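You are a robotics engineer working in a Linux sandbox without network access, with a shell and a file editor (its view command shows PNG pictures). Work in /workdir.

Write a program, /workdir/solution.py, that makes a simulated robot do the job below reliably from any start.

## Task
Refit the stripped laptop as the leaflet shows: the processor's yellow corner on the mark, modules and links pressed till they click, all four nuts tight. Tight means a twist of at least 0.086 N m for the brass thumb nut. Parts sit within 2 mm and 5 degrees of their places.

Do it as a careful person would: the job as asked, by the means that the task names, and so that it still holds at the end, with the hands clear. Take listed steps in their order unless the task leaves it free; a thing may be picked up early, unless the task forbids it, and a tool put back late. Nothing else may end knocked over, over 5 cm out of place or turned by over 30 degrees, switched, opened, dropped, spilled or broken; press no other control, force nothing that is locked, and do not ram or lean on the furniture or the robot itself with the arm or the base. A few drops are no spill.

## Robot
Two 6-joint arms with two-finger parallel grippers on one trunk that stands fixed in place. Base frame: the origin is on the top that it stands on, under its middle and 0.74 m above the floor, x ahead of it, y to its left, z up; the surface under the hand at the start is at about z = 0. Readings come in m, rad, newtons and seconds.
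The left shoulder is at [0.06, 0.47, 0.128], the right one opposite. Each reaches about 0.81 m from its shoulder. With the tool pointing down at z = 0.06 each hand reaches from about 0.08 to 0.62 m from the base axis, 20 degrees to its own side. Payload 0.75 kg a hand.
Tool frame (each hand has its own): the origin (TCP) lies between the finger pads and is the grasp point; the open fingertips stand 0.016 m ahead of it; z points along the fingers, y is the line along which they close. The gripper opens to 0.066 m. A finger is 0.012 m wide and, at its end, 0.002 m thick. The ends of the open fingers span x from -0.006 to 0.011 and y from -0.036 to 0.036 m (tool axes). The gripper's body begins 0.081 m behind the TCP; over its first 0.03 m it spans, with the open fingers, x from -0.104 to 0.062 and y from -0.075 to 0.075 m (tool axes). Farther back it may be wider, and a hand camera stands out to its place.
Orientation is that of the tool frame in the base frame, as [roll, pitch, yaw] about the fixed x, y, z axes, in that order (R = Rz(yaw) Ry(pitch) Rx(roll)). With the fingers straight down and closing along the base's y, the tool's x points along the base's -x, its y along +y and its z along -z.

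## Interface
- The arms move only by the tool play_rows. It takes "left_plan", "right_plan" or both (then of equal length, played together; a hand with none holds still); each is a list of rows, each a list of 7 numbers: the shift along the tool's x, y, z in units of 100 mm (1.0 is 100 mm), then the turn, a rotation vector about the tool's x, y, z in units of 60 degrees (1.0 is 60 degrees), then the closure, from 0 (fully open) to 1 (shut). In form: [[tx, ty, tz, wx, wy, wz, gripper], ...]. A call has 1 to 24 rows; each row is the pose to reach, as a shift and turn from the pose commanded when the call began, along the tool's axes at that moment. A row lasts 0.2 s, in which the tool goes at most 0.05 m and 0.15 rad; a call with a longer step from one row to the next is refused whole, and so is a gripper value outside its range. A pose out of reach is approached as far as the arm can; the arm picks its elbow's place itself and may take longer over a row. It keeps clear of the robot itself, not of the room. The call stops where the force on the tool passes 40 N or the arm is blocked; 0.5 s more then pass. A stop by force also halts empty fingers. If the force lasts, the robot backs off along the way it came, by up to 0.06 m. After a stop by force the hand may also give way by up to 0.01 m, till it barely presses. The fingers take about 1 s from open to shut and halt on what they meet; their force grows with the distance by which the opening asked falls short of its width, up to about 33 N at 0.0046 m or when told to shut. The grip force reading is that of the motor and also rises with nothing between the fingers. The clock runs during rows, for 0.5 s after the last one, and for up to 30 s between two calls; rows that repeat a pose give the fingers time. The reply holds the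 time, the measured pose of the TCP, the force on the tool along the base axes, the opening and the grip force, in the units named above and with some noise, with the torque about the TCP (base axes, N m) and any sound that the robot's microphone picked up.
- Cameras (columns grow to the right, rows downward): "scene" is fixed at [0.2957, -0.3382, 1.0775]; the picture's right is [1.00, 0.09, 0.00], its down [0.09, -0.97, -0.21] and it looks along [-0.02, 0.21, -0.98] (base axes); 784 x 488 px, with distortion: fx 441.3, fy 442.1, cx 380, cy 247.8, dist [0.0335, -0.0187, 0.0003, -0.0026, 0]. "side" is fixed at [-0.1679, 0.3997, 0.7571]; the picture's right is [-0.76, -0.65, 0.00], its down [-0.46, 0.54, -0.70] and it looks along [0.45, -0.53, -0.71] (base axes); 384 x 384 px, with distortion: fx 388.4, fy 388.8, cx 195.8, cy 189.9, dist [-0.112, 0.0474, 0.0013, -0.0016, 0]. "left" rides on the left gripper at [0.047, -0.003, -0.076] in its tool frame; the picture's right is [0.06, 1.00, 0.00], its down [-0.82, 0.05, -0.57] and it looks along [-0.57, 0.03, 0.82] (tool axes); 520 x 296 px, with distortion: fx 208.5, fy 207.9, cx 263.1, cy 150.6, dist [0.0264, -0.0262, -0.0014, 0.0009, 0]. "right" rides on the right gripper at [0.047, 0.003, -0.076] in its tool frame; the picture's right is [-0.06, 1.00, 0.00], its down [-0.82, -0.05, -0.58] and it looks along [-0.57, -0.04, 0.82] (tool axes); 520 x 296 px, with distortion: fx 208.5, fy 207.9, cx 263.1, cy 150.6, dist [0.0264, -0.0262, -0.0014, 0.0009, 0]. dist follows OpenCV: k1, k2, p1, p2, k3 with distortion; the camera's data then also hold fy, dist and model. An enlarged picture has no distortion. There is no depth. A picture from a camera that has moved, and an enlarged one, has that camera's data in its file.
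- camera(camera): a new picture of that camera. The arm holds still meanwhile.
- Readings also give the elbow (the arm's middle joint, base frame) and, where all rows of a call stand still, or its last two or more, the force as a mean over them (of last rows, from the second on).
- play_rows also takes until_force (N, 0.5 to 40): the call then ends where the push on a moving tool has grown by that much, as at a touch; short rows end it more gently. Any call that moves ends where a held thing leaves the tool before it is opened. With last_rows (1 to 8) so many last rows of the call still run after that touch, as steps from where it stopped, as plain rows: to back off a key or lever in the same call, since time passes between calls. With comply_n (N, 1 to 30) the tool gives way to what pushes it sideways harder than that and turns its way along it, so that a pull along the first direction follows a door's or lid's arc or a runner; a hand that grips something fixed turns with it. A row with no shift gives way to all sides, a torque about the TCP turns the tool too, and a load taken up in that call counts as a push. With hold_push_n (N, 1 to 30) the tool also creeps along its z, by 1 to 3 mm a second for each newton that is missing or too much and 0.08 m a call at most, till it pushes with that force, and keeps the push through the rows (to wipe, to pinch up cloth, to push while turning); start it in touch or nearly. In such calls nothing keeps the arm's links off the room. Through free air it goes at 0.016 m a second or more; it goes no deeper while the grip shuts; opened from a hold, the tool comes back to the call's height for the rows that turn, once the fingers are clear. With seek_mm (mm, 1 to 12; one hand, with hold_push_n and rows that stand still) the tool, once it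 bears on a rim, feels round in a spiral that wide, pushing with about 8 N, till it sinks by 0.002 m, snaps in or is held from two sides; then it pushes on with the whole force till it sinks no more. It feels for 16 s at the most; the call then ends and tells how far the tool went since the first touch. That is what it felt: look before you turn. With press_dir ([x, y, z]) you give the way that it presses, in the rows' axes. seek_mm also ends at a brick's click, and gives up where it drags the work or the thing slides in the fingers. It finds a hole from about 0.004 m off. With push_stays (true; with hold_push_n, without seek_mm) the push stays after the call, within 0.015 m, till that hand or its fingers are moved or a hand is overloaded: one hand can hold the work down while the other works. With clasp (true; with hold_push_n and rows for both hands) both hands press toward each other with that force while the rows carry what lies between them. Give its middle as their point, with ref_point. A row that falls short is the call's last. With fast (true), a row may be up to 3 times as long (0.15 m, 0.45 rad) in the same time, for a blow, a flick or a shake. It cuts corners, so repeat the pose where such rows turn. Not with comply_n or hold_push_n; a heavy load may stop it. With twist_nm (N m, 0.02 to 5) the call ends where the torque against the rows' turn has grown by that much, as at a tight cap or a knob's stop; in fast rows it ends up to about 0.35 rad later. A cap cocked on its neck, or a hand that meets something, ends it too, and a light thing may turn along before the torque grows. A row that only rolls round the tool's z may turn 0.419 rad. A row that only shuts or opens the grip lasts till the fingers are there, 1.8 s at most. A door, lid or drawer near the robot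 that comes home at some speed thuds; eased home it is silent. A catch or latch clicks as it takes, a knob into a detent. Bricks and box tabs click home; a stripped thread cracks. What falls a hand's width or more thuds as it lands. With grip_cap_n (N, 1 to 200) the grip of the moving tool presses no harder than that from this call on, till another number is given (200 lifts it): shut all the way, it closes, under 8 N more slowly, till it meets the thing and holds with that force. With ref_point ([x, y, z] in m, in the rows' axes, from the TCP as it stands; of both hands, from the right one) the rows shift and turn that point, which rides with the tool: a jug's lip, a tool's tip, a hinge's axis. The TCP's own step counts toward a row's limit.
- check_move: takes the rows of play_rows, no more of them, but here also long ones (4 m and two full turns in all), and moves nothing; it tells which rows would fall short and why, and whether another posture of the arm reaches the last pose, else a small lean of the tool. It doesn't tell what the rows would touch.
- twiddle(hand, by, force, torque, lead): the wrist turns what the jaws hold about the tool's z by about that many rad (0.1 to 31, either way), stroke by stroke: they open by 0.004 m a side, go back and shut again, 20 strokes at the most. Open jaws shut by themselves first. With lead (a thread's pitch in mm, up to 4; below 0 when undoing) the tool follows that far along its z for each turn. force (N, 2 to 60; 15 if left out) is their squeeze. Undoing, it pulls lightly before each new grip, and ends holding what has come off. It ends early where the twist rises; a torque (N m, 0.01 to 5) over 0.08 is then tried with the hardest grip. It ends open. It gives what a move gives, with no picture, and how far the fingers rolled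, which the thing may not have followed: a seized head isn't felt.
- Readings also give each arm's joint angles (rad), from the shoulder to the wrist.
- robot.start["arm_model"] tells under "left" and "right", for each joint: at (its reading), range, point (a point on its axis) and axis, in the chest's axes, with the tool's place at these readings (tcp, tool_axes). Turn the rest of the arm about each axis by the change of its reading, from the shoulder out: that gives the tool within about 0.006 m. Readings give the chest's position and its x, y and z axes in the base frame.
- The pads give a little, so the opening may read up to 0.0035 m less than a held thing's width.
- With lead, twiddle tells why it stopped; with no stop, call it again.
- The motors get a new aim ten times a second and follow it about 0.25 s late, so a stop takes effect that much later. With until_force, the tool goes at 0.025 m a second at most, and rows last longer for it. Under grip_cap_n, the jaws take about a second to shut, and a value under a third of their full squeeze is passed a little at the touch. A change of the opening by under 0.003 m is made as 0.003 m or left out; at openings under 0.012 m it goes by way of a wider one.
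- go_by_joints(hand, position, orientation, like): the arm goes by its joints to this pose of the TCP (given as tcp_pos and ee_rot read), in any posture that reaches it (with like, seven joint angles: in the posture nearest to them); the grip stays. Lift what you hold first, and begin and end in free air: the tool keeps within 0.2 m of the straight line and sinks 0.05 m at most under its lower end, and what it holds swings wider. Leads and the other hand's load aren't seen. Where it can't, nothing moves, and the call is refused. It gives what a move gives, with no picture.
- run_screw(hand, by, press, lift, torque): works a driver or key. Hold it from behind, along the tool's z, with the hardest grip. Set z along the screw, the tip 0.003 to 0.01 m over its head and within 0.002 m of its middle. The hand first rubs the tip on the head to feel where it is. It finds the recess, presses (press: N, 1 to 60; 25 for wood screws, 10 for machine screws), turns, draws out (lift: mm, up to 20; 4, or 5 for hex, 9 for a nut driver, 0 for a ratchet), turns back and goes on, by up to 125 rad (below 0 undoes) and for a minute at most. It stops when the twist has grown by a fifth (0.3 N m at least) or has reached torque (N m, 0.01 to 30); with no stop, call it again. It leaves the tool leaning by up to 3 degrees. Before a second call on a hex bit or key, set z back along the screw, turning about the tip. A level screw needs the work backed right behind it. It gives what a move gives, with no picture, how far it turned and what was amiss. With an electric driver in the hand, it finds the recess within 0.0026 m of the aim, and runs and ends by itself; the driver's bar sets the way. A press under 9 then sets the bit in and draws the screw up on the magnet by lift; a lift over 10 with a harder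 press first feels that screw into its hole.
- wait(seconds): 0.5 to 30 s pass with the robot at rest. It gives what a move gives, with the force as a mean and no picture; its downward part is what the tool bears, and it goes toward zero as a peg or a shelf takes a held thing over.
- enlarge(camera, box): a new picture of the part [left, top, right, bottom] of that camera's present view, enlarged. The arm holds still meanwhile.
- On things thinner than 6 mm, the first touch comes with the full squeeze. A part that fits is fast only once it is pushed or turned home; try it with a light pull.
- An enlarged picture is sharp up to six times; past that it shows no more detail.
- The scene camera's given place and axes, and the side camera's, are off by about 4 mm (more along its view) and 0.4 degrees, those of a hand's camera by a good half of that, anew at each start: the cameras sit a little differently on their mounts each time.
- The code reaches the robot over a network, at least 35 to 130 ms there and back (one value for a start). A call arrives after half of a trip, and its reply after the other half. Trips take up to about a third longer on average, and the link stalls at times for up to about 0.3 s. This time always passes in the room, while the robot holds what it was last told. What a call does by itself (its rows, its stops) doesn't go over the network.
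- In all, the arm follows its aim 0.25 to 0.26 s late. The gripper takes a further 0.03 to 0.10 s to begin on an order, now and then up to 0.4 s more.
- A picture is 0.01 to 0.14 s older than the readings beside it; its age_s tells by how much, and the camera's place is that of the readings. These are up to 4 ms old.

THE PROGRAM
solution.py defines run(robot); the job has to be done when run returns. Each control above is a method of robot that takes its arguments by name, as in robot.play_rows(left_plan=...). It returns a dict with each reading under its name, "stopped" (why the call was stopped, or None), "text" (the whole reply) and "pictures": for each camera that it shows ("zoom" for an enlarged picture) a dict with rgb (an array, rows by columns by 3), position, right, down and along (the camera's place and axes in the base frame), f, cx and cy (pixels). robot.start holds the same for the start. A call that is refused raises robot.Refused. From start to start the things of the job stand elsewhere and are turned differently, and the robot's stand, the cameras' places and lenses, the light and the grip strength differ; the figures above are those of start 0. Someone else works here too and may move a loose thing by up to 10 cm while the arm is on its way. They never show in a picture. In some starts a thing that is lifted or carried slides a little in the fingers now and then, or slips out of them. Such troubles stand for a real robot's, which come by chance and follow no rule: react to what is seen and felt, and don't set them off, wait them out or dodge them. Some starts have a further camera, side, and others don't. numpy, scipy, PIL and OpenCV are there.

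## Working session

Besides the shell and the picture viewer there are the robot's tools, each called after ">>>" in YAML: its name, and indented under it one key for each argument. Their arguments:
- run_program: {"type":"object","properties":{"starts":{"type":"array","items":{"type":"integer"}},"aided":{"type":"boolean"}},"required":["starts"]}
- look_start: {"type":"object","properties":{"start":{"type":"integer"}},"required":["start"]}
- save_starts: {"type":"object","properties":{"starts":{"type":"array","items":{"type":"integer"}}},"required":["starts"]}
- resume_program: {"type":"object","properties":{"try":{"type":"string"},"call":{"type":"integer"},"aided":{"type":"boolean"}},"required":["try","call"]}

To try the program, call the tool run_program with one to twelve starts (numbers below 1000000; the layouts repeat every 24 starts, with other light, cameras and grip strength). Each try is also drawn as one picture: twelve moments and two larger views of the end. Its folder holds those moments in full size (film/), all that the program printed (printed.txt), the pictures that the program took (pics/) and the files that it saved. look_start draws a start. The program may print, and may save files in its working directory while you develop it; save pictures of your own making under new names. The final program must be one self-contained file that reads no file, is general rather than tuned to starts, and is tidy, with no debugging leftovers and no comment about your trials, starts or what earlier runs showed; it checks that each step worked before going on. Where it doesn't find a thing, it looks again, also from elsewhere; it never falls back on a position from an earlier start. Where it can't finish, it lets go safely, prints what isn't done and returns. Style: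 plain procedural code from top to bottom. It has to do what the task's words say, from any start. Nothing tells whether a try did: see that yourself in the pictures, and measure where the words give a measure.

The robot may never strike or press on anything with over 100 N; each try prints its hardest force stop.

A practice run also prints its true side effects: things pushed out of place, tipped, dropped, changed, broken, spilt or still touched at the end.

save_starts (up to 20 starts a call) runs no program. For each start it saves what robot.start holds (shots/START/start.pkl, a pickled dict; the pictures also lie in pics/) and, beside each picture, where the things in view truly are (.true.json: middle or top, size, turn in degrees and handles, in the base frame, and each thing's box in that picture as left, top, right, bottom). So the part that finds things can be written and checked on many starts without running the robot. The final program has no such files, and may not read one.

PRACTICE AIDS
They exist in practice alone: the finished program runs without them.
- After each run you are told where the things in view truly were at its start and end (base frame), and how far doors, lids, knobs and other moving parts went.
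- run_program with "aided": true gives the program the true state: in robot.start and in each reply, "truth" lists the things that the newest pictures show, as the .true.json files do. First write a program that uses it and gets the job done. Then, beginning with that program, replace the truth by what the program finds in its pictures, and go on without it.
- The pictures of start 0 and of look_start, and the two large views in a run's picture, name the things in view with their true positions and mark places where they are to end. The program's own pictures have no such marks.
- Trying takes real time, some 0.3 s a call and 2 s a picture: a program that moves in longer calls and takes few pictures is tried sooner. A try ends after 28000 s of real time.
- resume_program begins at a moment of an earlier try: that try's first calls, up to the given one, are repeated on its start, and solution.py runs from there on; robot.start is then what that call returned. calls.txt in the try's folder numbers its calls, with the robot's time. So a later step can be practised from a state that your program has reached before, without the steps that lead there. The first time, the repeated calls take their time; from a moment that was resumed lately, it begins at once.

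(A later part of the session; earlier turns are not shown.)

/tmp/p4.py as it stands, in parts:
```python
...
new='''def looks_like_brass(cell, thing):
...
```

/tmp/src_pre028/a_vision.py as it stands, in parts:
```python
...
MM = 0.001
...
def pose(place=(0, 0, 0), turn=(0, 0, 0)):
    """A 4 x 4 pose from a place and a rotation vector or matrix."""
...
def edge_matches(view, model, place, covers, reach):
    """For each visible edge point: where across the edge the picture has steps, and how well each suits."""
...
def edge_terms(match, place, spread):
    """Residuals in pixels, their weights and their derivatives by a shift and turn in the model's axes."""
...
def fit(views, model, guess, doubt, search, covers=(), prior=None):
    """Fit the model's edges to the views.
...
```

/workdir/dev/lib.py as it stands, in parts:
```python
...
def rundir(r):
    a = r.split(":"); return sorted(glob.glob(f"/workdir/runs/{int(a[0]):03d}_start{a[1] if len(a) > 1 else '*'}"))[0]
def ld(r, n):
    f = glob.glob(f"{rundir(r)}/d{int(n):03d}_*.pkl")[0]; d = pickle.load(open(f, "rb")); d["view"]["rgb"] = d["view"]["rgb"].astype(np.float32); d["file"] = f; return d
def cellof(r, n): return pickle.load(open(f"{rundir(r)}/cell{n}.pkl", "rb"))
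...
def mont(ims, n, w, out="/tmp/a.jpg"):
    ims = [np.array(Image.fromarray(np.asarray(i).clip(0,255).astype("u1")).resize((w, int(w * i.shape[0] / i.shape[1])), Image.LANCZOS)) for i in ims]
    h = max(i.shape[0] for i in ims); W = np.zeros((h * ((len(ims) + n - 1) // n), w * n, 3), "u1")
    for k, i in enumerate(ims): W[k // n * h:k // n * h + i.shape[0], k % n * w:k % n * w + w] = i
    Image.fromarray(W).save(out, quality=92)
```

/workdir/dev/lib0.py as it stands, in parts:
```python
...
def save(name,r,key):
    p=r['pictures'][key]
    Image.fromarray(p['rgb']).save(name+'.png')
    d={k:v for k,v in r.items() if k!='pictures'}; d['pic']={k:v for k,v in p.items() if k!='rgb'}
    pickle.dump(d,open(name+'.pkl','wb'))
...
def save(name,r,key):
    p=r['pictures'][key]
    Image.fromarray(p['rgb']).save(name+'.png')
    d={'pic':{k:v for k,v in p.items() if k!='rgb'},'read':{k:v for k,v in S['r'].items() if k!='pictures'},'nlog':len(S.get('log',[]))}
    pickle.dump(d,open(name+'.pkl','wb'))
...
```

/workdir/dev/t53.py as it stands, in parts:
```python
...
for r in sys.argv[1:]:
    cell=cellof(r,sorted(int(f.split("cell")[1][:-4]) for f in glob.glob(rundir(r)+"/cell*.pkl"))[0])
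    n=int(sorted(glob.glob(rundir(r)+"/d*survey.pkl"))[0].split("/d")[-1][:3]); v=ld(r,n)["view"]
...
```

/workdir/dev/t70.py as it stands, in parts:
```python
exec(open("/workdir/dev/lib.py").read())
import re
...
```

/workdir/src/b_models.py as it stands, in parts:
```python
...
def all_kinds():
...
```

```bash
cd /workdir && sed -n '/===== red speaker/,/RESULT red speaker/p' runs/029_start48/log.txt | grep -v -E "opening|travel|learn|park|match other|steer" | cut -c1-190 | head -60;  sed -n '/===== red speaker/,/RESULT red speaker/p' runs/029_start57/log.txt | grep -v -E "opening|travel|learn|park|match other|steer" | cut -c1-190 | head -60
```

```text
 165    217  ===== red speaker 0
 166    217   plan red speaker [229.9 -35.1 8.9 h-176.7 t0.0] right lean 10 cost 0.1 final True open 50 hold [-0.  -3.1 20.2] goal [138.0 -76.0 17.0 h0.0 t0.0] 0s
 172    226    recognise redspeaker [229.9 -35.4 9.1 h-176.7 t0.1] s0.82 d [0.  0.3 0.2][-0.1  0.   0.1] d053_rredspeaker
 172    226   spot -> True
 173    226   plan red speaker [229.9 -35.4 9.1 h-176.7 t0.1] right lean 10 cost 0.0 final True open 50 hold [-0.  -3.1 20.2] goal [138.0 -76.0 17.0 h0.0 t0.0] 0s
 175    229    match redspeaker [229.9 -35.1 9.0 h-176.7 t0.6] s0.81 d [-0.  -0.3 -0.1][-0.4  0.1 -0.1] d054_redspeaker
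 184    237     lower 1 off [ 0.4 -0.1  0.8] rot [ 0.  -0.2  0.1] F [ 0.5 -0.5  2.6]
 185    238    grip -> True
 186    240   take -> True
 190    247    match redspeaker [134.9 -76.4 42.8 h0.4 t0.6] s0.62 d [0.  0.8 0.5][ 0.2 -0.4  0.1] d056_redspeaker
 197    253    lower 2 off [0.2 0.1 8.5] rot [ 0.3  0.1 -0.2] F [-2.5 -2.8 11.6]
 200    254    match redspeaker [135.5 -76.1 40.9 h-0.4 t0.2] s0.62 d [-0.  -0.   0.1][-0.2  0.2 -0. ] d058_redspeaker
 207    260    lower 2 off [0.3 1.3 8.6] rot [ 0.4  0.1 -0.4] F [-1.5 -2.5 12.5]
 210    261    match redspeaker [134.6 -77.6 41.8 h0.4 t0.3] s0.63 d [ 0. -0.  0.][-0.2 -0.   0. ] d060_redspeaker
 217    267    lower 2 off [0.1 0.3 8.4] rot [ 0.2 -0.  -0.2] F [-1.3 -0.5  8.5]
 220    268    match redspeaker [135.7 -78.0 40.8 h0.2 t0.4] s0.61 d [-0.  0.  0.][-0.1  0.  -0. ] d062_redspeaker
 227    274    lower 2 off [0.4 0.4 8.8] rot [ 0.2  0.3 -0.2] F [-0.7 -1.1  8.6]
 230    275    match redspeaker [134.6 -77.4 41.8 h0.2 t0.5] s0.61 d [-0. -0. -0.][-0.1 -0.   0. ] d064_redspeaker
 237    281    lower 2 off [0.7 0.5 8.1] rot [0.1 0.5 0.1] F [-2.2 -1.5 10.8]
 240    282    match redspeaker [135.4 -78.0 42.1 h0.1 t0.7] s0.62 d [-0.  -0.1  0.1][-0.5  0.3  0. ] d066_redspeaker
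 249    290    lower 2 off [1.2 1.1 8.4] rot [0.3 0.2 0. ] F [-2.3 -2.5 12. ]
 252    291    match redspeaker [134.4 -76.7 42.2 h-0.0 t0.3] s0.62 d [ 0.  -0.1 -0. ][-0.4 -0.1  0. ] d068_redspeaker
 259    297    lower 2 off [ 0.5 -0.4  8.2] rot [-0.1  0.2 -0.2] F [-3.7 -2.7 13.7]
 262    298    match redspeaker [136.3 -76.1 42.6 h-0.0 t0.5] s0.61 d [-0.1 -0.1  0. ][-0.5  0.1 -0. ] d070_redspeaker
 271    306    lower 2 off [0.6 1.3 8.5] rot [0.2 0.3 0.2] F [-1.  -2.2  9.8]
 271    306   put -> False
 277    312    match redspeaker [135.6 -77.0 23.7 h0.7 t7.1] s0.50 d [-2.4 -1.   6.7][4.4 5.7 0.7] d072_redspeaker
 277    312    match redspeaker [135.5 -76.9 23.8 h0.7 t7.8] s0.51 d [-1.9 -1.1 -1.7][4.3 6.  0.8] d073_redspeaker
 277    312   inspect -> [2.6 6.8 0.7 7.8]
 277    312   settle False true in its socket
 278    312   plan red speaker [135.5 -76.9 23.8 h0.7 t7.8] right lean 0 cost 0.0 final True open 50 hold [-0.  -2.4 20. ] goal [138.0 -76.0 17.0 h0.0 t0.0] 0s
 281    315    recognise redspeaker [134.4 -77.0 24.4 h0.2 t13.4] s0.65 d [-1.2 -0.   0.4][ 1.6  5.6 -0.6] d074_rredspeaker
 281    315   spot -> True
 282    315   plan red speaker [134.4 -77.1 24.3 h0.2 t13.1] right lean 0 cost 0.1 final True open 45 hold [-0.  -2.4 20. ] goal [138.0 -76.0 17.0 h0.0 t0.0] 0s
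 284    318    match redspeaker [134.5 -76.6 24.4 h0.1 t13.3] s0.69 d [0.1 0.4 0.1][-0.1  0.2 -0.1] d075_redspeaker
 293    326     lower 1 off [ 0.1 -0.4  0.3] rot [0.  0.1 0.1] F [0.7 0.5 1. ]
 294    328    grip -> True
 295    329   take -> True
 298    330    match redspeaker [136.0 -75.5 44.1 h0.0 t0.6] s0.53 d [ 0.   0.3 -0.1][-0.9 -0.1  0.1] d077_redspeaker
 308    339    lower 2 off [1.6 1.  8.8] rot [ 0.2  0.2 -0. ] F [-2.2 -3.5 16. ]
 311    340    match redspeaker [136.5 -76.4 41.3 h-0.4 t0.4] s0.55 d [-0.  -0.1  0. ][-0.4  0.1 -0.1] d079_redspeaker
 318    346    lower 2 off [0.1 1.  8.6] rot [ 0.2  0.2 -0.4] F [-1.  -1.4 11.5]
 321    347    match redspeaker [135.4 -76.2 43.2 h0.0 t0.7] s0.56 d [ 0.1 -0.1 -0.1][-0.7 -0.3  0.1] d081_redspeaker
 336    360    lower 2 off [-0.1  0.5  8.2] rot [ 0.2 -0.1 -0.2] F [-1.5 -1.6 14. ]
 339    361    match redspeaker [137.2 -76.4 43.1 h0.1 t0.4] s0.54 d [-0.   0.   0.2][-0.2  0.2 -0.1] d083_redspeaker
 346    367    lower 2 off [0.2 0.6 8.4] rot [0.2 0.2 0. ] F [-1.6 -1.4 13.8]
 349    368    match redspeaker [136.4 -76.8 42.8 h0.1 t0.4] s0.55 d [-0.  -0.1  0. ][-0.4  0.1 -0.1] d085_redspeaker
 356    374    lower 2 off [0.5 1.4 8.5] rot [ 0.1  0.1 -0.5] F [-1.7 -1.9 11.5]
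 359    375    match redspeaker [137.2 -76.3 41.5 h-0.3 t0.2] s0.53 d [-0.  -0.   0.1][-0.2  0.2 -0.1] d087_redspeaker
 366    381    lower 2 off [-0.2  0.9  8.3] rot [ 0.4  0.2 -0.2] F [-0.6 -0.7 14.4]
 369    382    match redspeaker [136.5 -76.6 42.5 h-0.2 t0.3] s0.55 d [-0.  -0.1  0. ][-0.5 -0.  -0.1] d089_redspeaker
 381    393    lower 1 off [0.1 0.5 8.7] rot [ 0.2  0.1 -0.4] F [-0.9 -1.4  8.2]
 384    394    match redspeaker [136.5 -77.7 43.2 h-0.2 t0.4] s0.55 d [-0. -0. -0.][-0. -0. -0.] d091_redspeaker
 391    400    lower 2 off [ 0.1 -0.3  8.6] rot [-0. -0.  0.] F [-1.8 -3.2 11.2]
 391    400   put -> False
 397    406    match redspeaker [138.0 -75.5 17.5 h0.3 t0.4] s0.59 d [-0.   0.5  0.5][-0.3 -0.3  0.3] d093_redspeaker
 397    406    match redspeaker [138.9 -76.2 24.9 h1.2 t4.6] s0.14 d [-0.1  0.1 -0.6][-4.6  0.5  1.3] d094_redspeaker
 397    406   inspect -> [0.5 0.5 0.3 0.4]
 397    406   settle True None
 397    406  RESULT red speaker 0 True [138.0 -75.5 17.5 h0.3 t0.4] 
 213    268  ===== red speaker 0
 215    268   plan red speaker [-12.7 -201.2 1.3 h170.1 t0.1] right lean 20 cost 2.8 final True open 50 hold [-0.  -3.9 20. ] goal [138.0 -76.0 17.0 h0.0 t0.0] 0s
 222    281    recognise redspeaker [-13.8 -201.6 2.0 h169.7 t0.1] s0.67 d [1.1 0.5 0.7][-0.1 -0.  -0.4] d062_rredspeaker
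 222    281   spot -> True
 224    281   plan red speaker [-13.8 -201.6 2.0 h169.7 t0.1] right lean 20 cost 2.7 final True open 50 hold [-0.  -3.9 20. ] goal [138.0 -76.0 17.0 h0.0 t0.0] 0s
 226    284    match redspeaker [-13.8 -201.9 1.6 h169.6 t0.3] s0.78 d [-0.   0.3 -0.3][-0.1  0.1 -0.2] d063_redspeaker
 234    291     lower 0 off [-0.8 -0.5  0.8] rot [ 0.2  0.1 -0.1] F [-0.7 -1.9  1. ]
 235    292    grip -> True
 236    294   take -> True
 241    302    match redspeaker [135.7 -73.8 42.3 h-0.3 t0.6] s0.59 d [-0.   0.2 -0.1][0.2 0.1 0.1] d065_redspeaker
 255    314    lower 2 off [1.  1.1 9. ] rot [0.4 0.4 0.1] F [-3.2 -3.  14.7]
 258    315    match redspeaker [135.5 -75.0 42.0 h-0.0 t0.6] s0.59 d [ 0.  -0.1  0.1][-0.6  0.2  0.1] d067_redspeaker
 267    323    lower 2 off [1.1 1.9 9.1] rot [ 0.4  0.4 -0. ] F [-0.9 -1.4  8.6]
 270    324    match redspeaker [135.2 -75.7 43.0 h-0.2 t0.7] s0.61 d [-0.1 -0.1  0. ][-0.6  0.5 -0. ] d069_redspeaker
 286    337    lower 3 off [-0.3 -0.5  4.3] rot [ 0.  -0.   0.1] F [-2.  -0.8  6.1]
 289    338    match redspeaker [135.2 -74.6 39.5 h-0.0 t2.1] s0.55 d [ 0.1  0.2 -1.8][ 1.9 -0.6  0.1] d071_redspeaker
 297    345    lower 2 off [0.8 0.7 8.9] rot [ 0.4  0.3 -0.1] F [-0.6 -0.3  8.2]
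 300    346    match redspeaker [134.2 -75.3 41.4 h-0.2 t0.8] s0.57 d [-0.1 -0.1 -0.3][-0.6  0.5 -0. ] d073_redspeaker
 308    353    lower 2 off [1.  0.1 8.6] rot [0.1 0.2 0.3] F [-0.2 -1.8  6.7]
 311    354    match redspeaker [133.9 -75.1 42.5 h0.2 t0.6] s0.60 d [-0.1 -0.1  0.1][-0.7  0.4  0.1] d075_redspeaker
 319    361    lower 1 off [0.1 0.7 9. ] rot [-0.1 -0.  -0.1] F [-1.   0.2  6.3]
 322    362    match redspeaker [134.6 -74.8 42.2 h-0.1 t0.1] s0.61 d [ 0.  -0.1 -0.1][-0.1 -0.2  0. ] d077_redspeaker
 329    368    lower 2 off [0.7 0.7 8.9] rot [-0.1  0.6  0. ] F [-0.9 -1.   6.5]
 332    369    match redspeaker [134.3 -74.3 42.2 h0.2 t0.5] s0.62 d [-0.  -0.1  0. ][-0.4  0.   0. ] d079_redspeaker
 348    382    lower 5 off [ 0.3 -0.5  0.4] rot [0.1 0.1 0. ] F [-2.4 -3.5  6.9]
 348    382   put -> True
 354    388    match redspeaker [137.5 -75.5 17.8 h-0.0 t0.5] s0.64 d [-0.5  0.5  0.8][-0.5 -0.2 -0. ] d081_redspeaker
 354    388    match redspeaker [137.5 -75.5 17.8 h-0.0 t0.5] s0.64 d [-1.7  0.6  0.4][-0.6 -0.3 -0.1] d082_redspeaker
 354    388   inspect -> [0.7 0.8 0.  0.5]
 354    388   settle True None
 354    388  RESULT red speaker 0 True [137.5 -75.5 17.8 h-0.0 t0.5] 
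```

```bash
cd /workdir && cat dev/m.py; python dev/m.py 29:47 3 640 59 60 61 62 75 76 78 79
```

```text
import sys,glob,numpy as np,cv2
from PIL import Image,ImageDraw
# m.py run ncol width n1 n2 ...
a=sys.argv[1].split(":");run=sorted(glob.glob(f"/workdir/runs/{int(a[0]):03d}_start{a[1] if len(a)>1 else chr(42)}"))[0];n=int(sys.argv[2]);w=int(sys.argv[3]);ims=[]
for k in sys.argv[4:]:
    f=glob.glob(f'{run}/d{int(k):03d}_*.jpg')[0];im=Image.open(f);im=im.resize((w,int(w*im.size[1]/im.size[0])),Image.LANCZOS);ImageDraw.Draw(im).text((3,3),f.split('/')[-1],fill=(255,255,0));ims.append(np.array(im))
h=max(i.shape[0] for i in ims);W=np.zeros((h*((len(ims)+n-1)//n),w*n,3),'u1')
for k,i in enumerate(ims): W[k//n*h:k//n*h+i.shape[0],k%n*w:k%n*w+w]=i
Image.fromarray(W).save('/tmp/a.jpg',quality=92)
```

View /tmp/a.jpg

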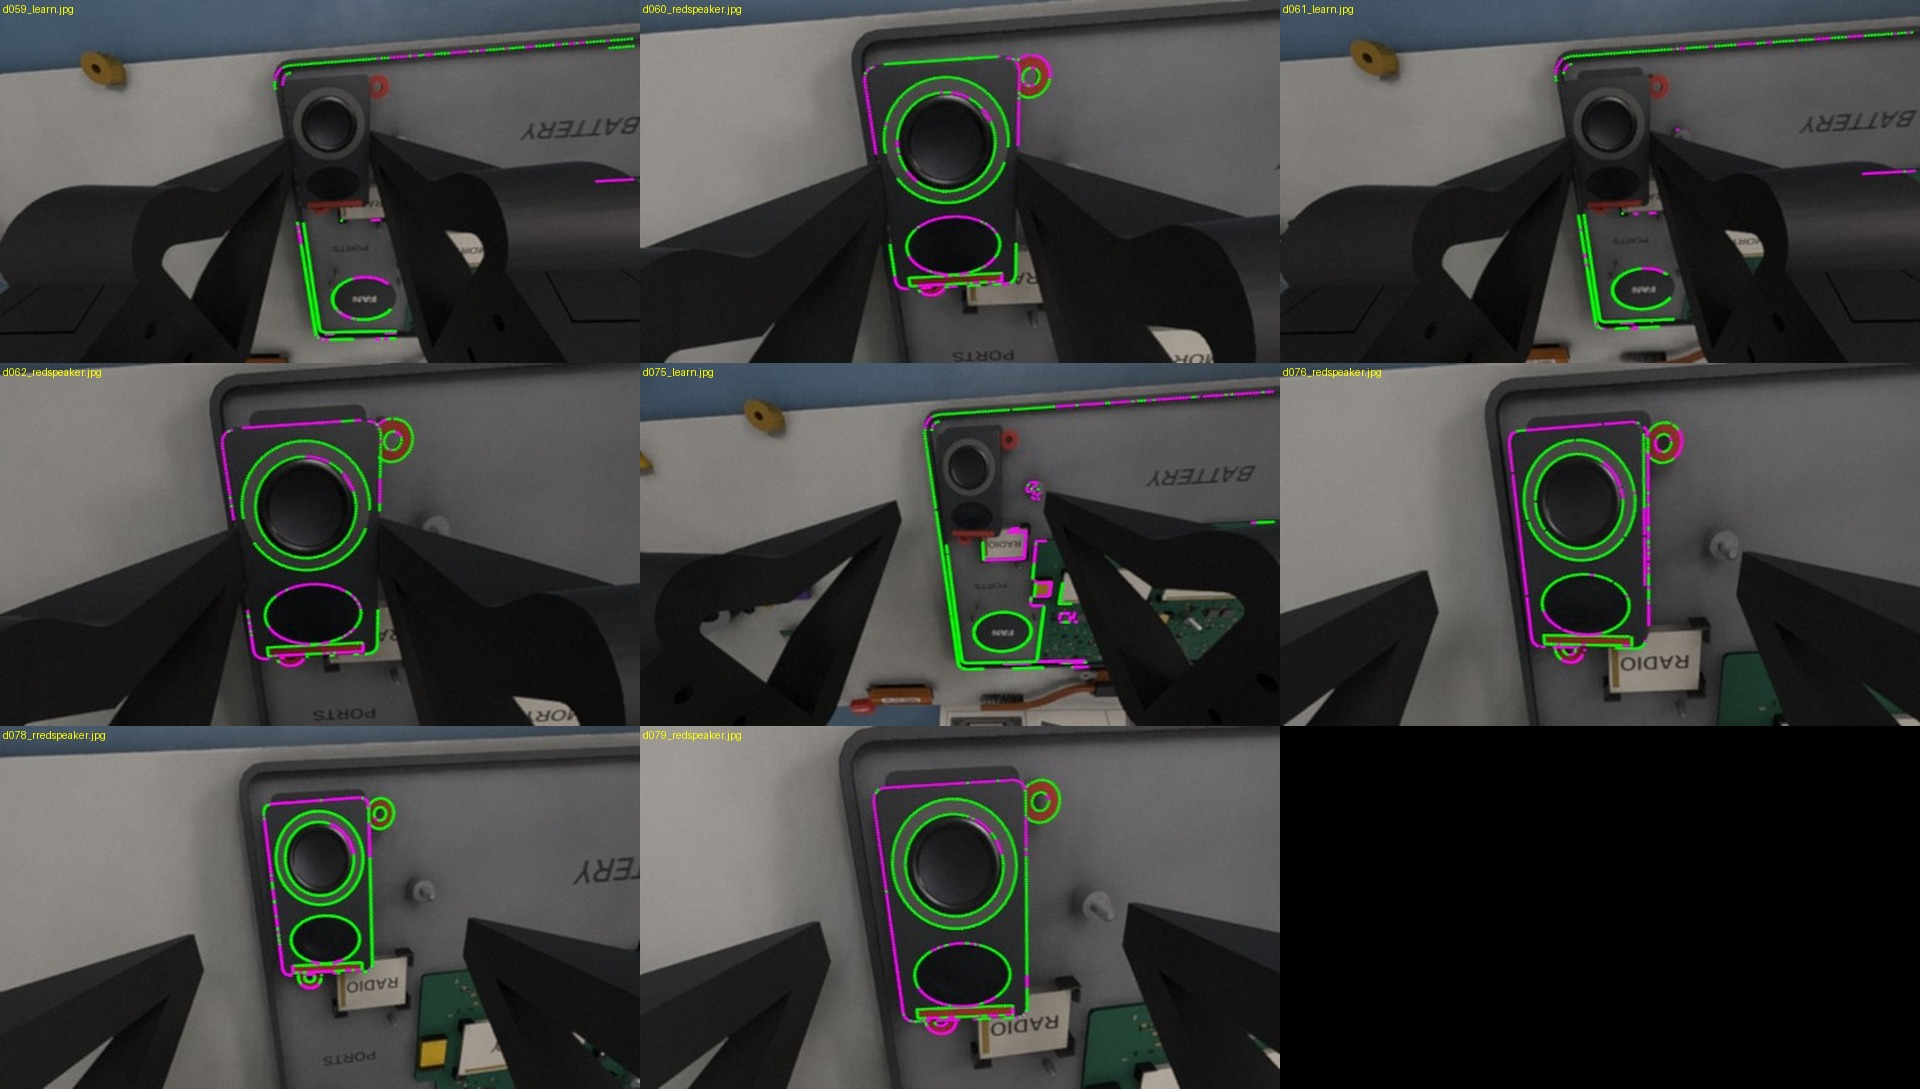

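```bash
cd /workdir && grep -E "learn|calibrated|laptop" runs/029_start47/log.txt | cut -c1-170 | head -40; echo; sed -n '/===== red speaker/,/RESULT red speaker/p' runs/029_start47/log.txt | grep learn | cut -c1-150 | tail -14
```

```text
  14      7  laptop [306.7 -92.9   0. ] -90.09196667162665 1s
  18     47   learn left True share 0.83 tip moved [ 0. -0.  0.][0. 0. 0.] d004_learn
  19     47   learn left True share 0.79 tip moved [7.4 2.2 1.5][1.6 2.3 0.3] d005_learn
  22     50   learn left True share 0.88 tip moved [-0.1 -0.5 -0.1][0.3 0.1 0. ] d006_learn
  26     59   learn left True share 0.92 tip moved [1.5 1.3 0.3][ 0.1 -0.  -0. ] d007_learn
  29     62   learn left True share 0.84 tip moved [ 0.1 -0.9 -0.4][-0.  0.  0.] d008_learn
  32     65   learn left True share 0.78 tip moved [ 0.6  0.1 -0.1][0.1 0.  0. ] d009_learn
  35     69   learn left True share 0.85 tip moved [ 0.5 -0.  -0.1][-0. -0. -0.] d010_learn
  35     69   learn left True share 0.83 tip moved [-0.  0.  0.][-0. -0.  0.] d011_learn
  35     69   learn left True share 0.82 tip moved [ 0.1  0.1 -0. ][ 0.2 -0.1  0. ] d012_learn
  35     69   learn left True share 0.91 tip moved [0.1 0.3 0. ][0.1 0.1 0. ] d013_learn
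  35     69   learn left True share 0.91 tip moved [-0.4  0.3 -0.2][ 0.2  0.1 -0.1] d014_learn
  35     69   learn left True share 0.85 tip moved [-0.  -0.7 -0.3][-0.  0.  0.] d015_learn
  35     69   learn left True share 0.79 tip moved [0.5 0.1 0. ][ 0. -0.  0.] d016_learn
  35     69   learn left True share 0.85 tip moved [ 0.2 -0.1 -0.1][-0. -0. -0.] d017_learn
  35     69  calibrated True [ -9.1  10.1  -8.2  44.7  24.5 -21.3  -4.7  -0.4   0.6  -0.1  -3.8   2.6   3.7  -2.2  -0.2   1.5  -2.5  -7.2   2.5   0.   -0.2]
  40     82   learn right True share 0.86 tip moved [ 0.  0. -0.][-0.  0. -0.] d018_learn
  41     82   learn right True share 0.74 tip moved [ 2.8 -0.  -0.7][-0.8 -1.2  0.6] d019_learn
  44     86   learn right True share 0.81 tip moved [-0.1 -0.3  0.5][ 0. -0. -0.] d020_learn
  48     94   learn right True share 0.86 tip moved [-0.8 -1.3  0.2][-0.  -0.2  0.1] d021_learn
  51     97   learn right True share 0.90 tip moved [ 0.1 -0.6 -0.1][-0.  -0.  -0.1] d022_learn
  54    100   learn right True share 0.83 tip moved [ 0.4 -0.1 -0.5][-0.1  0.1 -0.1] d023_learn
  57    104   learn right True share 0.89 tip moved [-0.1 -0.  -0.2][ 0.  -0.1  0. ] d024_learn
  57    104   learn right True share 0.86 tip moved [ 0. -0. -0.][0. 0. 0.] d025_learn
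  57    104   learn right True share 0.76 tip moved [ 0.4 -0.5 -0.6][-0.3 -0.2 -0. ] d026_learn
  57    104   learn right True share 0.82 tip moved [-0.6 -0.1  0.6][ 0.2  0.  -0. ] d027_learn
  57    104   learn right True share 0.86 tip moved [-0.2 -0.3  0.3][-0.1 -0.1  0.2] d028_learn
  57    104   learn right True share 0.89 tip moved [-0.  -0.1 -0. ][ 0.  -0.  -0.1] d029_learn
  57    104   learn right True share 0.83 tip moved [ 0.5 -0.1 -0.2][-0.1  0.  -0. ] d030_learn
  57    104   learn right True share 0.89 tip moved [-0.2  0.3 -0.3][-0.  -0.1  0.1] d031_learn
  57    104  calibrated True [-8.7  0.5 -0.6 20.9 15.7 -8.1 -2.6  1.6 -0.2  6.  -5.6  4.6  4.5 -1.2 -0.8 -2.  -2.7 -0.2  1.6 -0.9  0. ]
 149    219    learn left True share 0.64 tip moved [0.2 0.  0.1][ 0. -0.  0.] d050_learn
 159    227    learn left True share 0.66 tip moved [-0.2 -0.   0.1][ 0. -0.  0.] d052_learn
 175    242    learn left True share 0.72 tip moved [0.  0.3 0.1][ 0.  0. -0.] d054_learn
 201    271    learn right True share 0.82 tip moved [2.4 0.3 0.1][-0.  -0.   0.1] d059_learn
 212    280    learn right True share 0.84 tip moved [ 0.2  0.  -0.1][ 0. -0.  0.] d061_learn
 223    288    learn right True share 0.89 tip moved [-0.1 -0.2 -0.1][ 0.  0. -0.] d063_learn
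 233    296    learn right True share 0.86 tip moved [-0.   0.  -0.1][-0. -0. -0.] d065_learn
 247    308    learn right True share 0.86 tip moved [-0.1  0.1 -0.1][-0. -0.  0.] d067_learn
 256    314    learn right True share 0.88 tip moved [ 0.2 -0.1  0. ][0. 0. 0.] d069_learn

 833    800    learn right True share 0.89 tip moved [ 0.  -0.2  0.1][ 0. -0. -0.] d178_learn
 847    813    learn right True share 0.78 tip moved [-0.2  0.2  0.1][-0. -0.  0.] d180_learn
 868    836    learn right True share 0.90 tip moved [ 0.  -0.2 -0. ][ 0.  0. -0.] d185_learn
 880    846    learn right True share 0.88 tip moved [ 0.2  0.1 -0.1][-0.  0. -0.] d187_learn
 889    853    learn right True share 0.89 tip moved [-0.1 -0.1 -0. ][ 0.  0. -0.] d189_learn
 898    860    learn right True share 0.87 tip moved [0.2 0.1 0. ][-0.  0.  0.] d191_learn
 907    867    learn right True share 0.89 tip moved [-0.3  0.1 -0.1][ 0.  0. -0.] d193_learn
 919    877    learn right True share 0.89 tip moved [ 0.   0.1 -0.1][-0.  0. -0.] d195_learn
 928    884    learn right True share 0.89 tip moved [-0.   0.1 -0. ][-0.  0. -0.] d197_learn
 938    892    learn right True share 0.88 tip moved [ 0.2 -0.4  0. ][0. 0. 0.] d199_learn
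 950    904    learn right True share 0.80 tip moved [0.1 0.1 0.1][-0. -0.  0.] d201_learn
 970    930    learn right True share 0.89 tip moved [-0.2  0.  -0. ][-0.  0. -0.] d206_learn
 985    943    learn right True share 0.80 tip moved [-2.4 -0.1  0.4][ 0. -0. -0.] d209_learn
1002    960    learn right True share 0.85 tip moved [0.1 0.  0.5][ 0. -0. -0.] d211_learn
```

```bash
cd /workdir && cat dev/lib.py; python dev/m.py 29:48 3 640 55 56 57 71 72 74 76 92 93
```

```text
import sys, glob, pickle, time
src = "".join(open(f).read() for f in sorted(glob.glob("/workdir/src/[a-y]_*.py")))
exec(compile(src, "src", "exec"))
from PIL import Image, ImageDraw
np.set_printoptions(precision=1, suppress=True, linewidth=200)
def rundir(r):
    a = r.split(":"); return sorted(glob.glob(f"/workdir/runs/{int(a[0]):03d}_start{a[1] if len(a) > 1 else '*'}"))[0]
def ld(r, n):
    f = glob.glob(f"{rundir(r)}/d{int(n):03d}_*.pkl")[0]; d = pickle.load(open(f, "rb")); d["view"]["rgb"] = d["view"]["rgb"].astype(np.float32); d["file"] = f; return d
def cellof(r, n): return pickle.load(open(f"{rundir(r)}/cell{n}.pkl", "rb"))
def g(x): return f"{x[:3]/MM}{x[3:]/DEG}"
def overlay(view, model, T, covers=()):
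    im = view["rgb"].clip(0, 255).astype("u1").copy()
    m = edge_matches(view, model, T, covers, 3)
    if m is not None:
        off, w, _ = edge_terms(m, T, 0.8)
        for p, ww, w0 in zip(m["spot"], w, m["weight"]):
            cv2.circle(im, tuple(int(x) for x in p * 16), 10, (0, 255, 0) if ww > 0.4 * w0 else (255, 0, 255), -1, cv2.LINE_AA, 4)
    return im
def mont(ims, n, w, out="/tmp/a.jpg"):
    ims = [np.array(Image.fromarray(np.asarray(i).clip(0,255).astype("u1")).resize((w, int(w * i.shape[0] / i.shape[1])), Image.LANCZOS)) for i in ims]
    h = max(i.shape[0] for i in ims); W = np.zeros((h * ((len(ims) + n - 1) // n), w * n, 3), "u1")
    for k, i in enumerate(ims): W[k // n * h:k // n * h + i.shape[0], k % n * w:k % n * w + w] = i
    Image.fromarray(W).save(out, quality=92)
```

View /tmp/a.jpg

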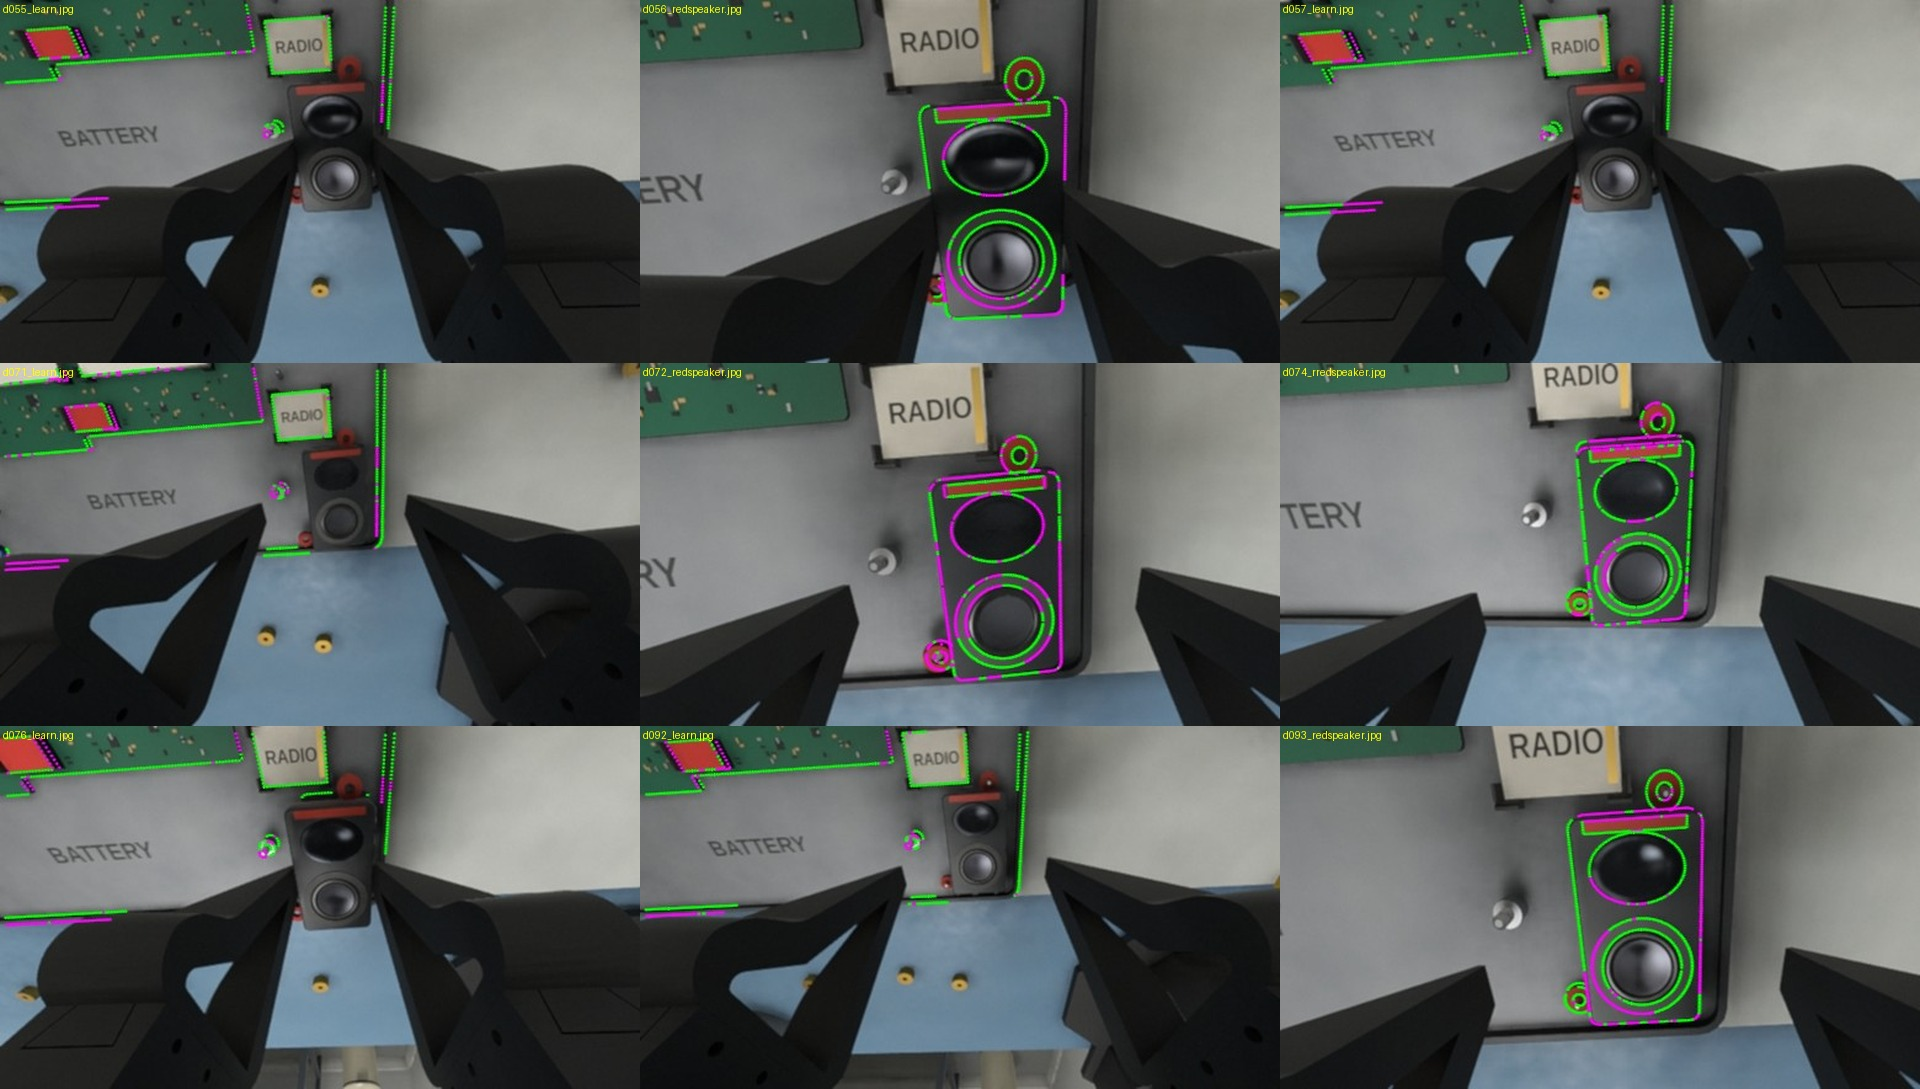

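```bash
cd /workdir && cat > dev/t71.py <<'EOF'
exec(open("/workdir/dev/lib.py").read())
K=all_kinds()
r=sys.argv[1]; n=int(sys.argv[2])
d=ld(r,n); v=d["view"]; T=d["T"]
cs=sorted(int(f.split("cell")[1][:-4]) for f in glob.glob(rundir(r)+"/cell*.pkl"))
bench=next(c["bench"] for c in (cellof(r,k) for k in cs) if len(c["prisms"])==d["nprisms"])
cov=[(next(k for nm,k in K.items() if nm.replace(" ","")==a)["model"],t) for a,t in d["cov"]]
for dv in np.arange(-4,4.1,0.5):
    print(dv, round(fit([v],bench,T@pose([0,dv*MM,0]),[1e-6]*6,0,cov)[1],2), end=" | ")
ims=[]
for dv in map(float,sys.argv[3:]):
    big=dict(v,rgb=cv2.resize(v["rgb"]*1.5,None,fx=3,fy=3,interpolation=cv2.INTER_CUBIC))
    im=big["rgb"].clip(0,255).astype("u1").copy(); P=T@pose([0,dv*MM,0])
    m=edge_matches(v,bench,P,cov,3); off,w,_=edge_terms(m,P,0.8)
    for p,ww,w0 in zip(m["spot"],w,m["weight"]):
        cv2.circle(im,tuple(int(x) for x in (p*3+1)*16),14,(0,255,0) if ww>0.4*w0 else (255,0,255),-1,cv2.LINE_AA,4)
    ims.append(im)
mont(ims,1,1560)
EOF
python dev/t71.py 29:47 59 0 2.4
```

```text
-4.0 0.33 | -3.5 0.37 | -3.0 0.51 | -2.5 0.66 | -2.0 0.59 | -1.5 0.59 | -1.0 0.58 | -0.5 0.7 | 0.0 0.82 | 0.5 0.57 | 1.0 0.47 | 1.5 0.42 | 2.0 0.4 | 2.5 0.38 | 3.0 0.37 | 3.5 0.36 | 4.0 0.36 | 
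```

View /tmp/a.jpg

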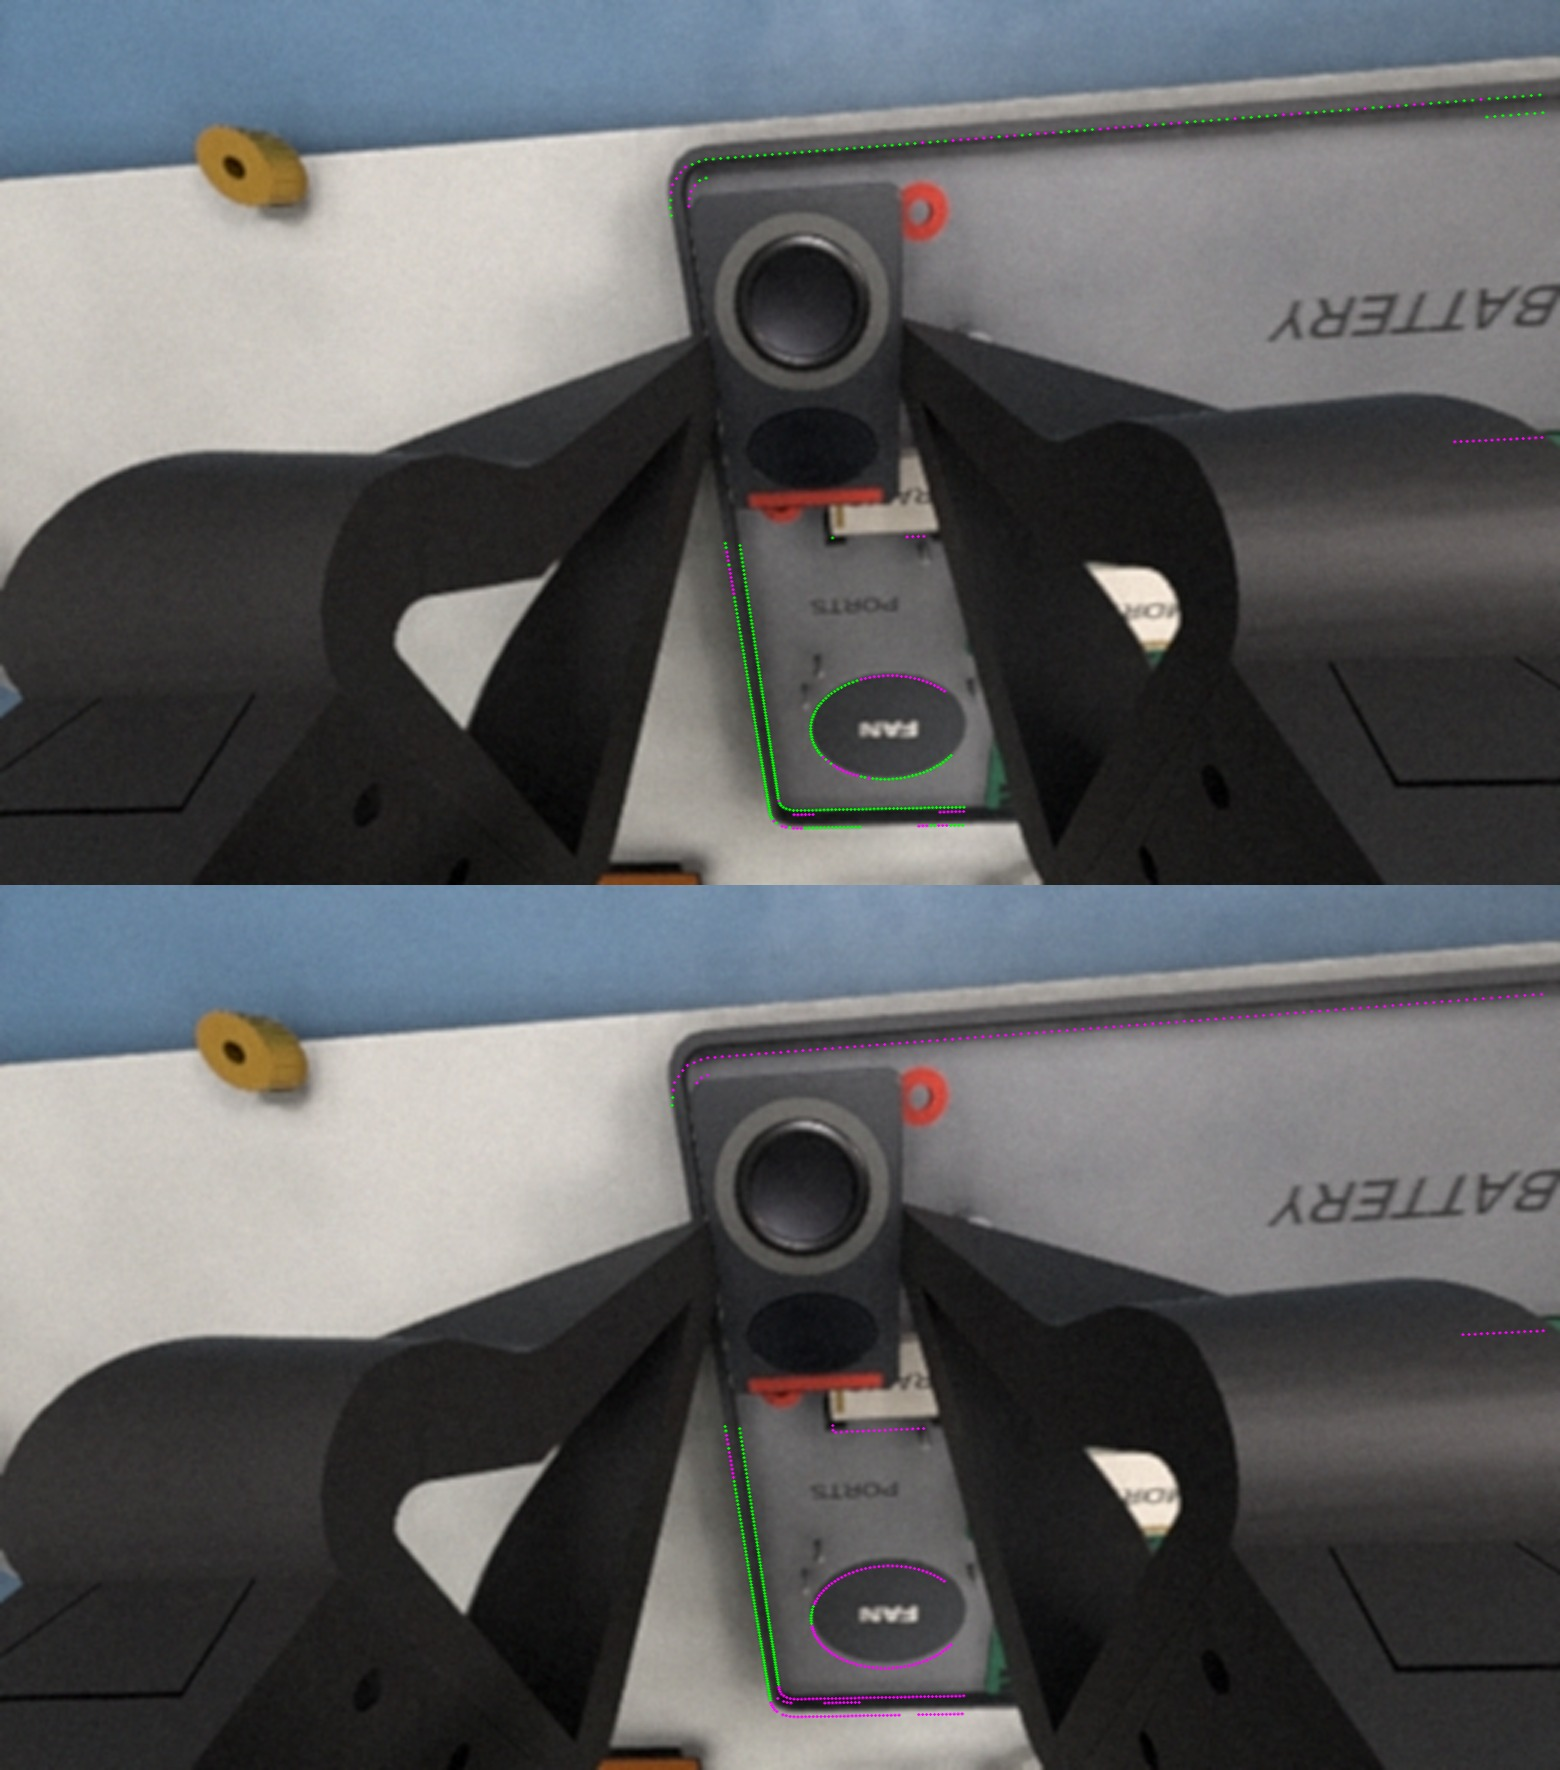

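```bash
cd /workdir && python dev/t71.py 29:47 59 -2.5 && cp /tmp/a.jpg /tmp/b.jpg && python dev/t71.py 29:47 211 0; python - <<'EOF'
from PIL import Image
a=Image.open("/tmp/a.jpg"); b=Image.open("/tmp/b.jpg"); c=Image.new("RGB",(a.size[0],a.size[1]*2)); c.paste(b,(0,0)); c.paste(a,(0,a.size[1])); c.save("/tmp/a.jpg",quality=92)
EOF
```

```text
-4.0 0.33 | -3.5 0.37 | -3.0 0.51 | -2.5 0.66 | -2.0 0.59 | -1.5 0.59 | -1.0 0.58 | -0.5 0.7 | 0.0 0.82 | 0.5 0.57 | 1.0 0.47 | 1.5 0.42 | 2.0 0.4 | 2.5 0.38 | 3.0 0.37 | 3.5 0.36 | 4.0 0.36 | -4.0 0.44 | -3.5 0.46 | -3.0 0.47 | -2.5 0.5 | -2.0 0.55 | -1.5 0.57 | -1.0 0.59 | -0.5 0.68 | 0.0 0.85 | 0.5 0.82 | 1.0 0.77 | 1.5 0.75 | 2.0 0.72 | 2.5 0.74 | 3.0 0.63 | 3.5 0.58 | 4.0 0.54 | 
```

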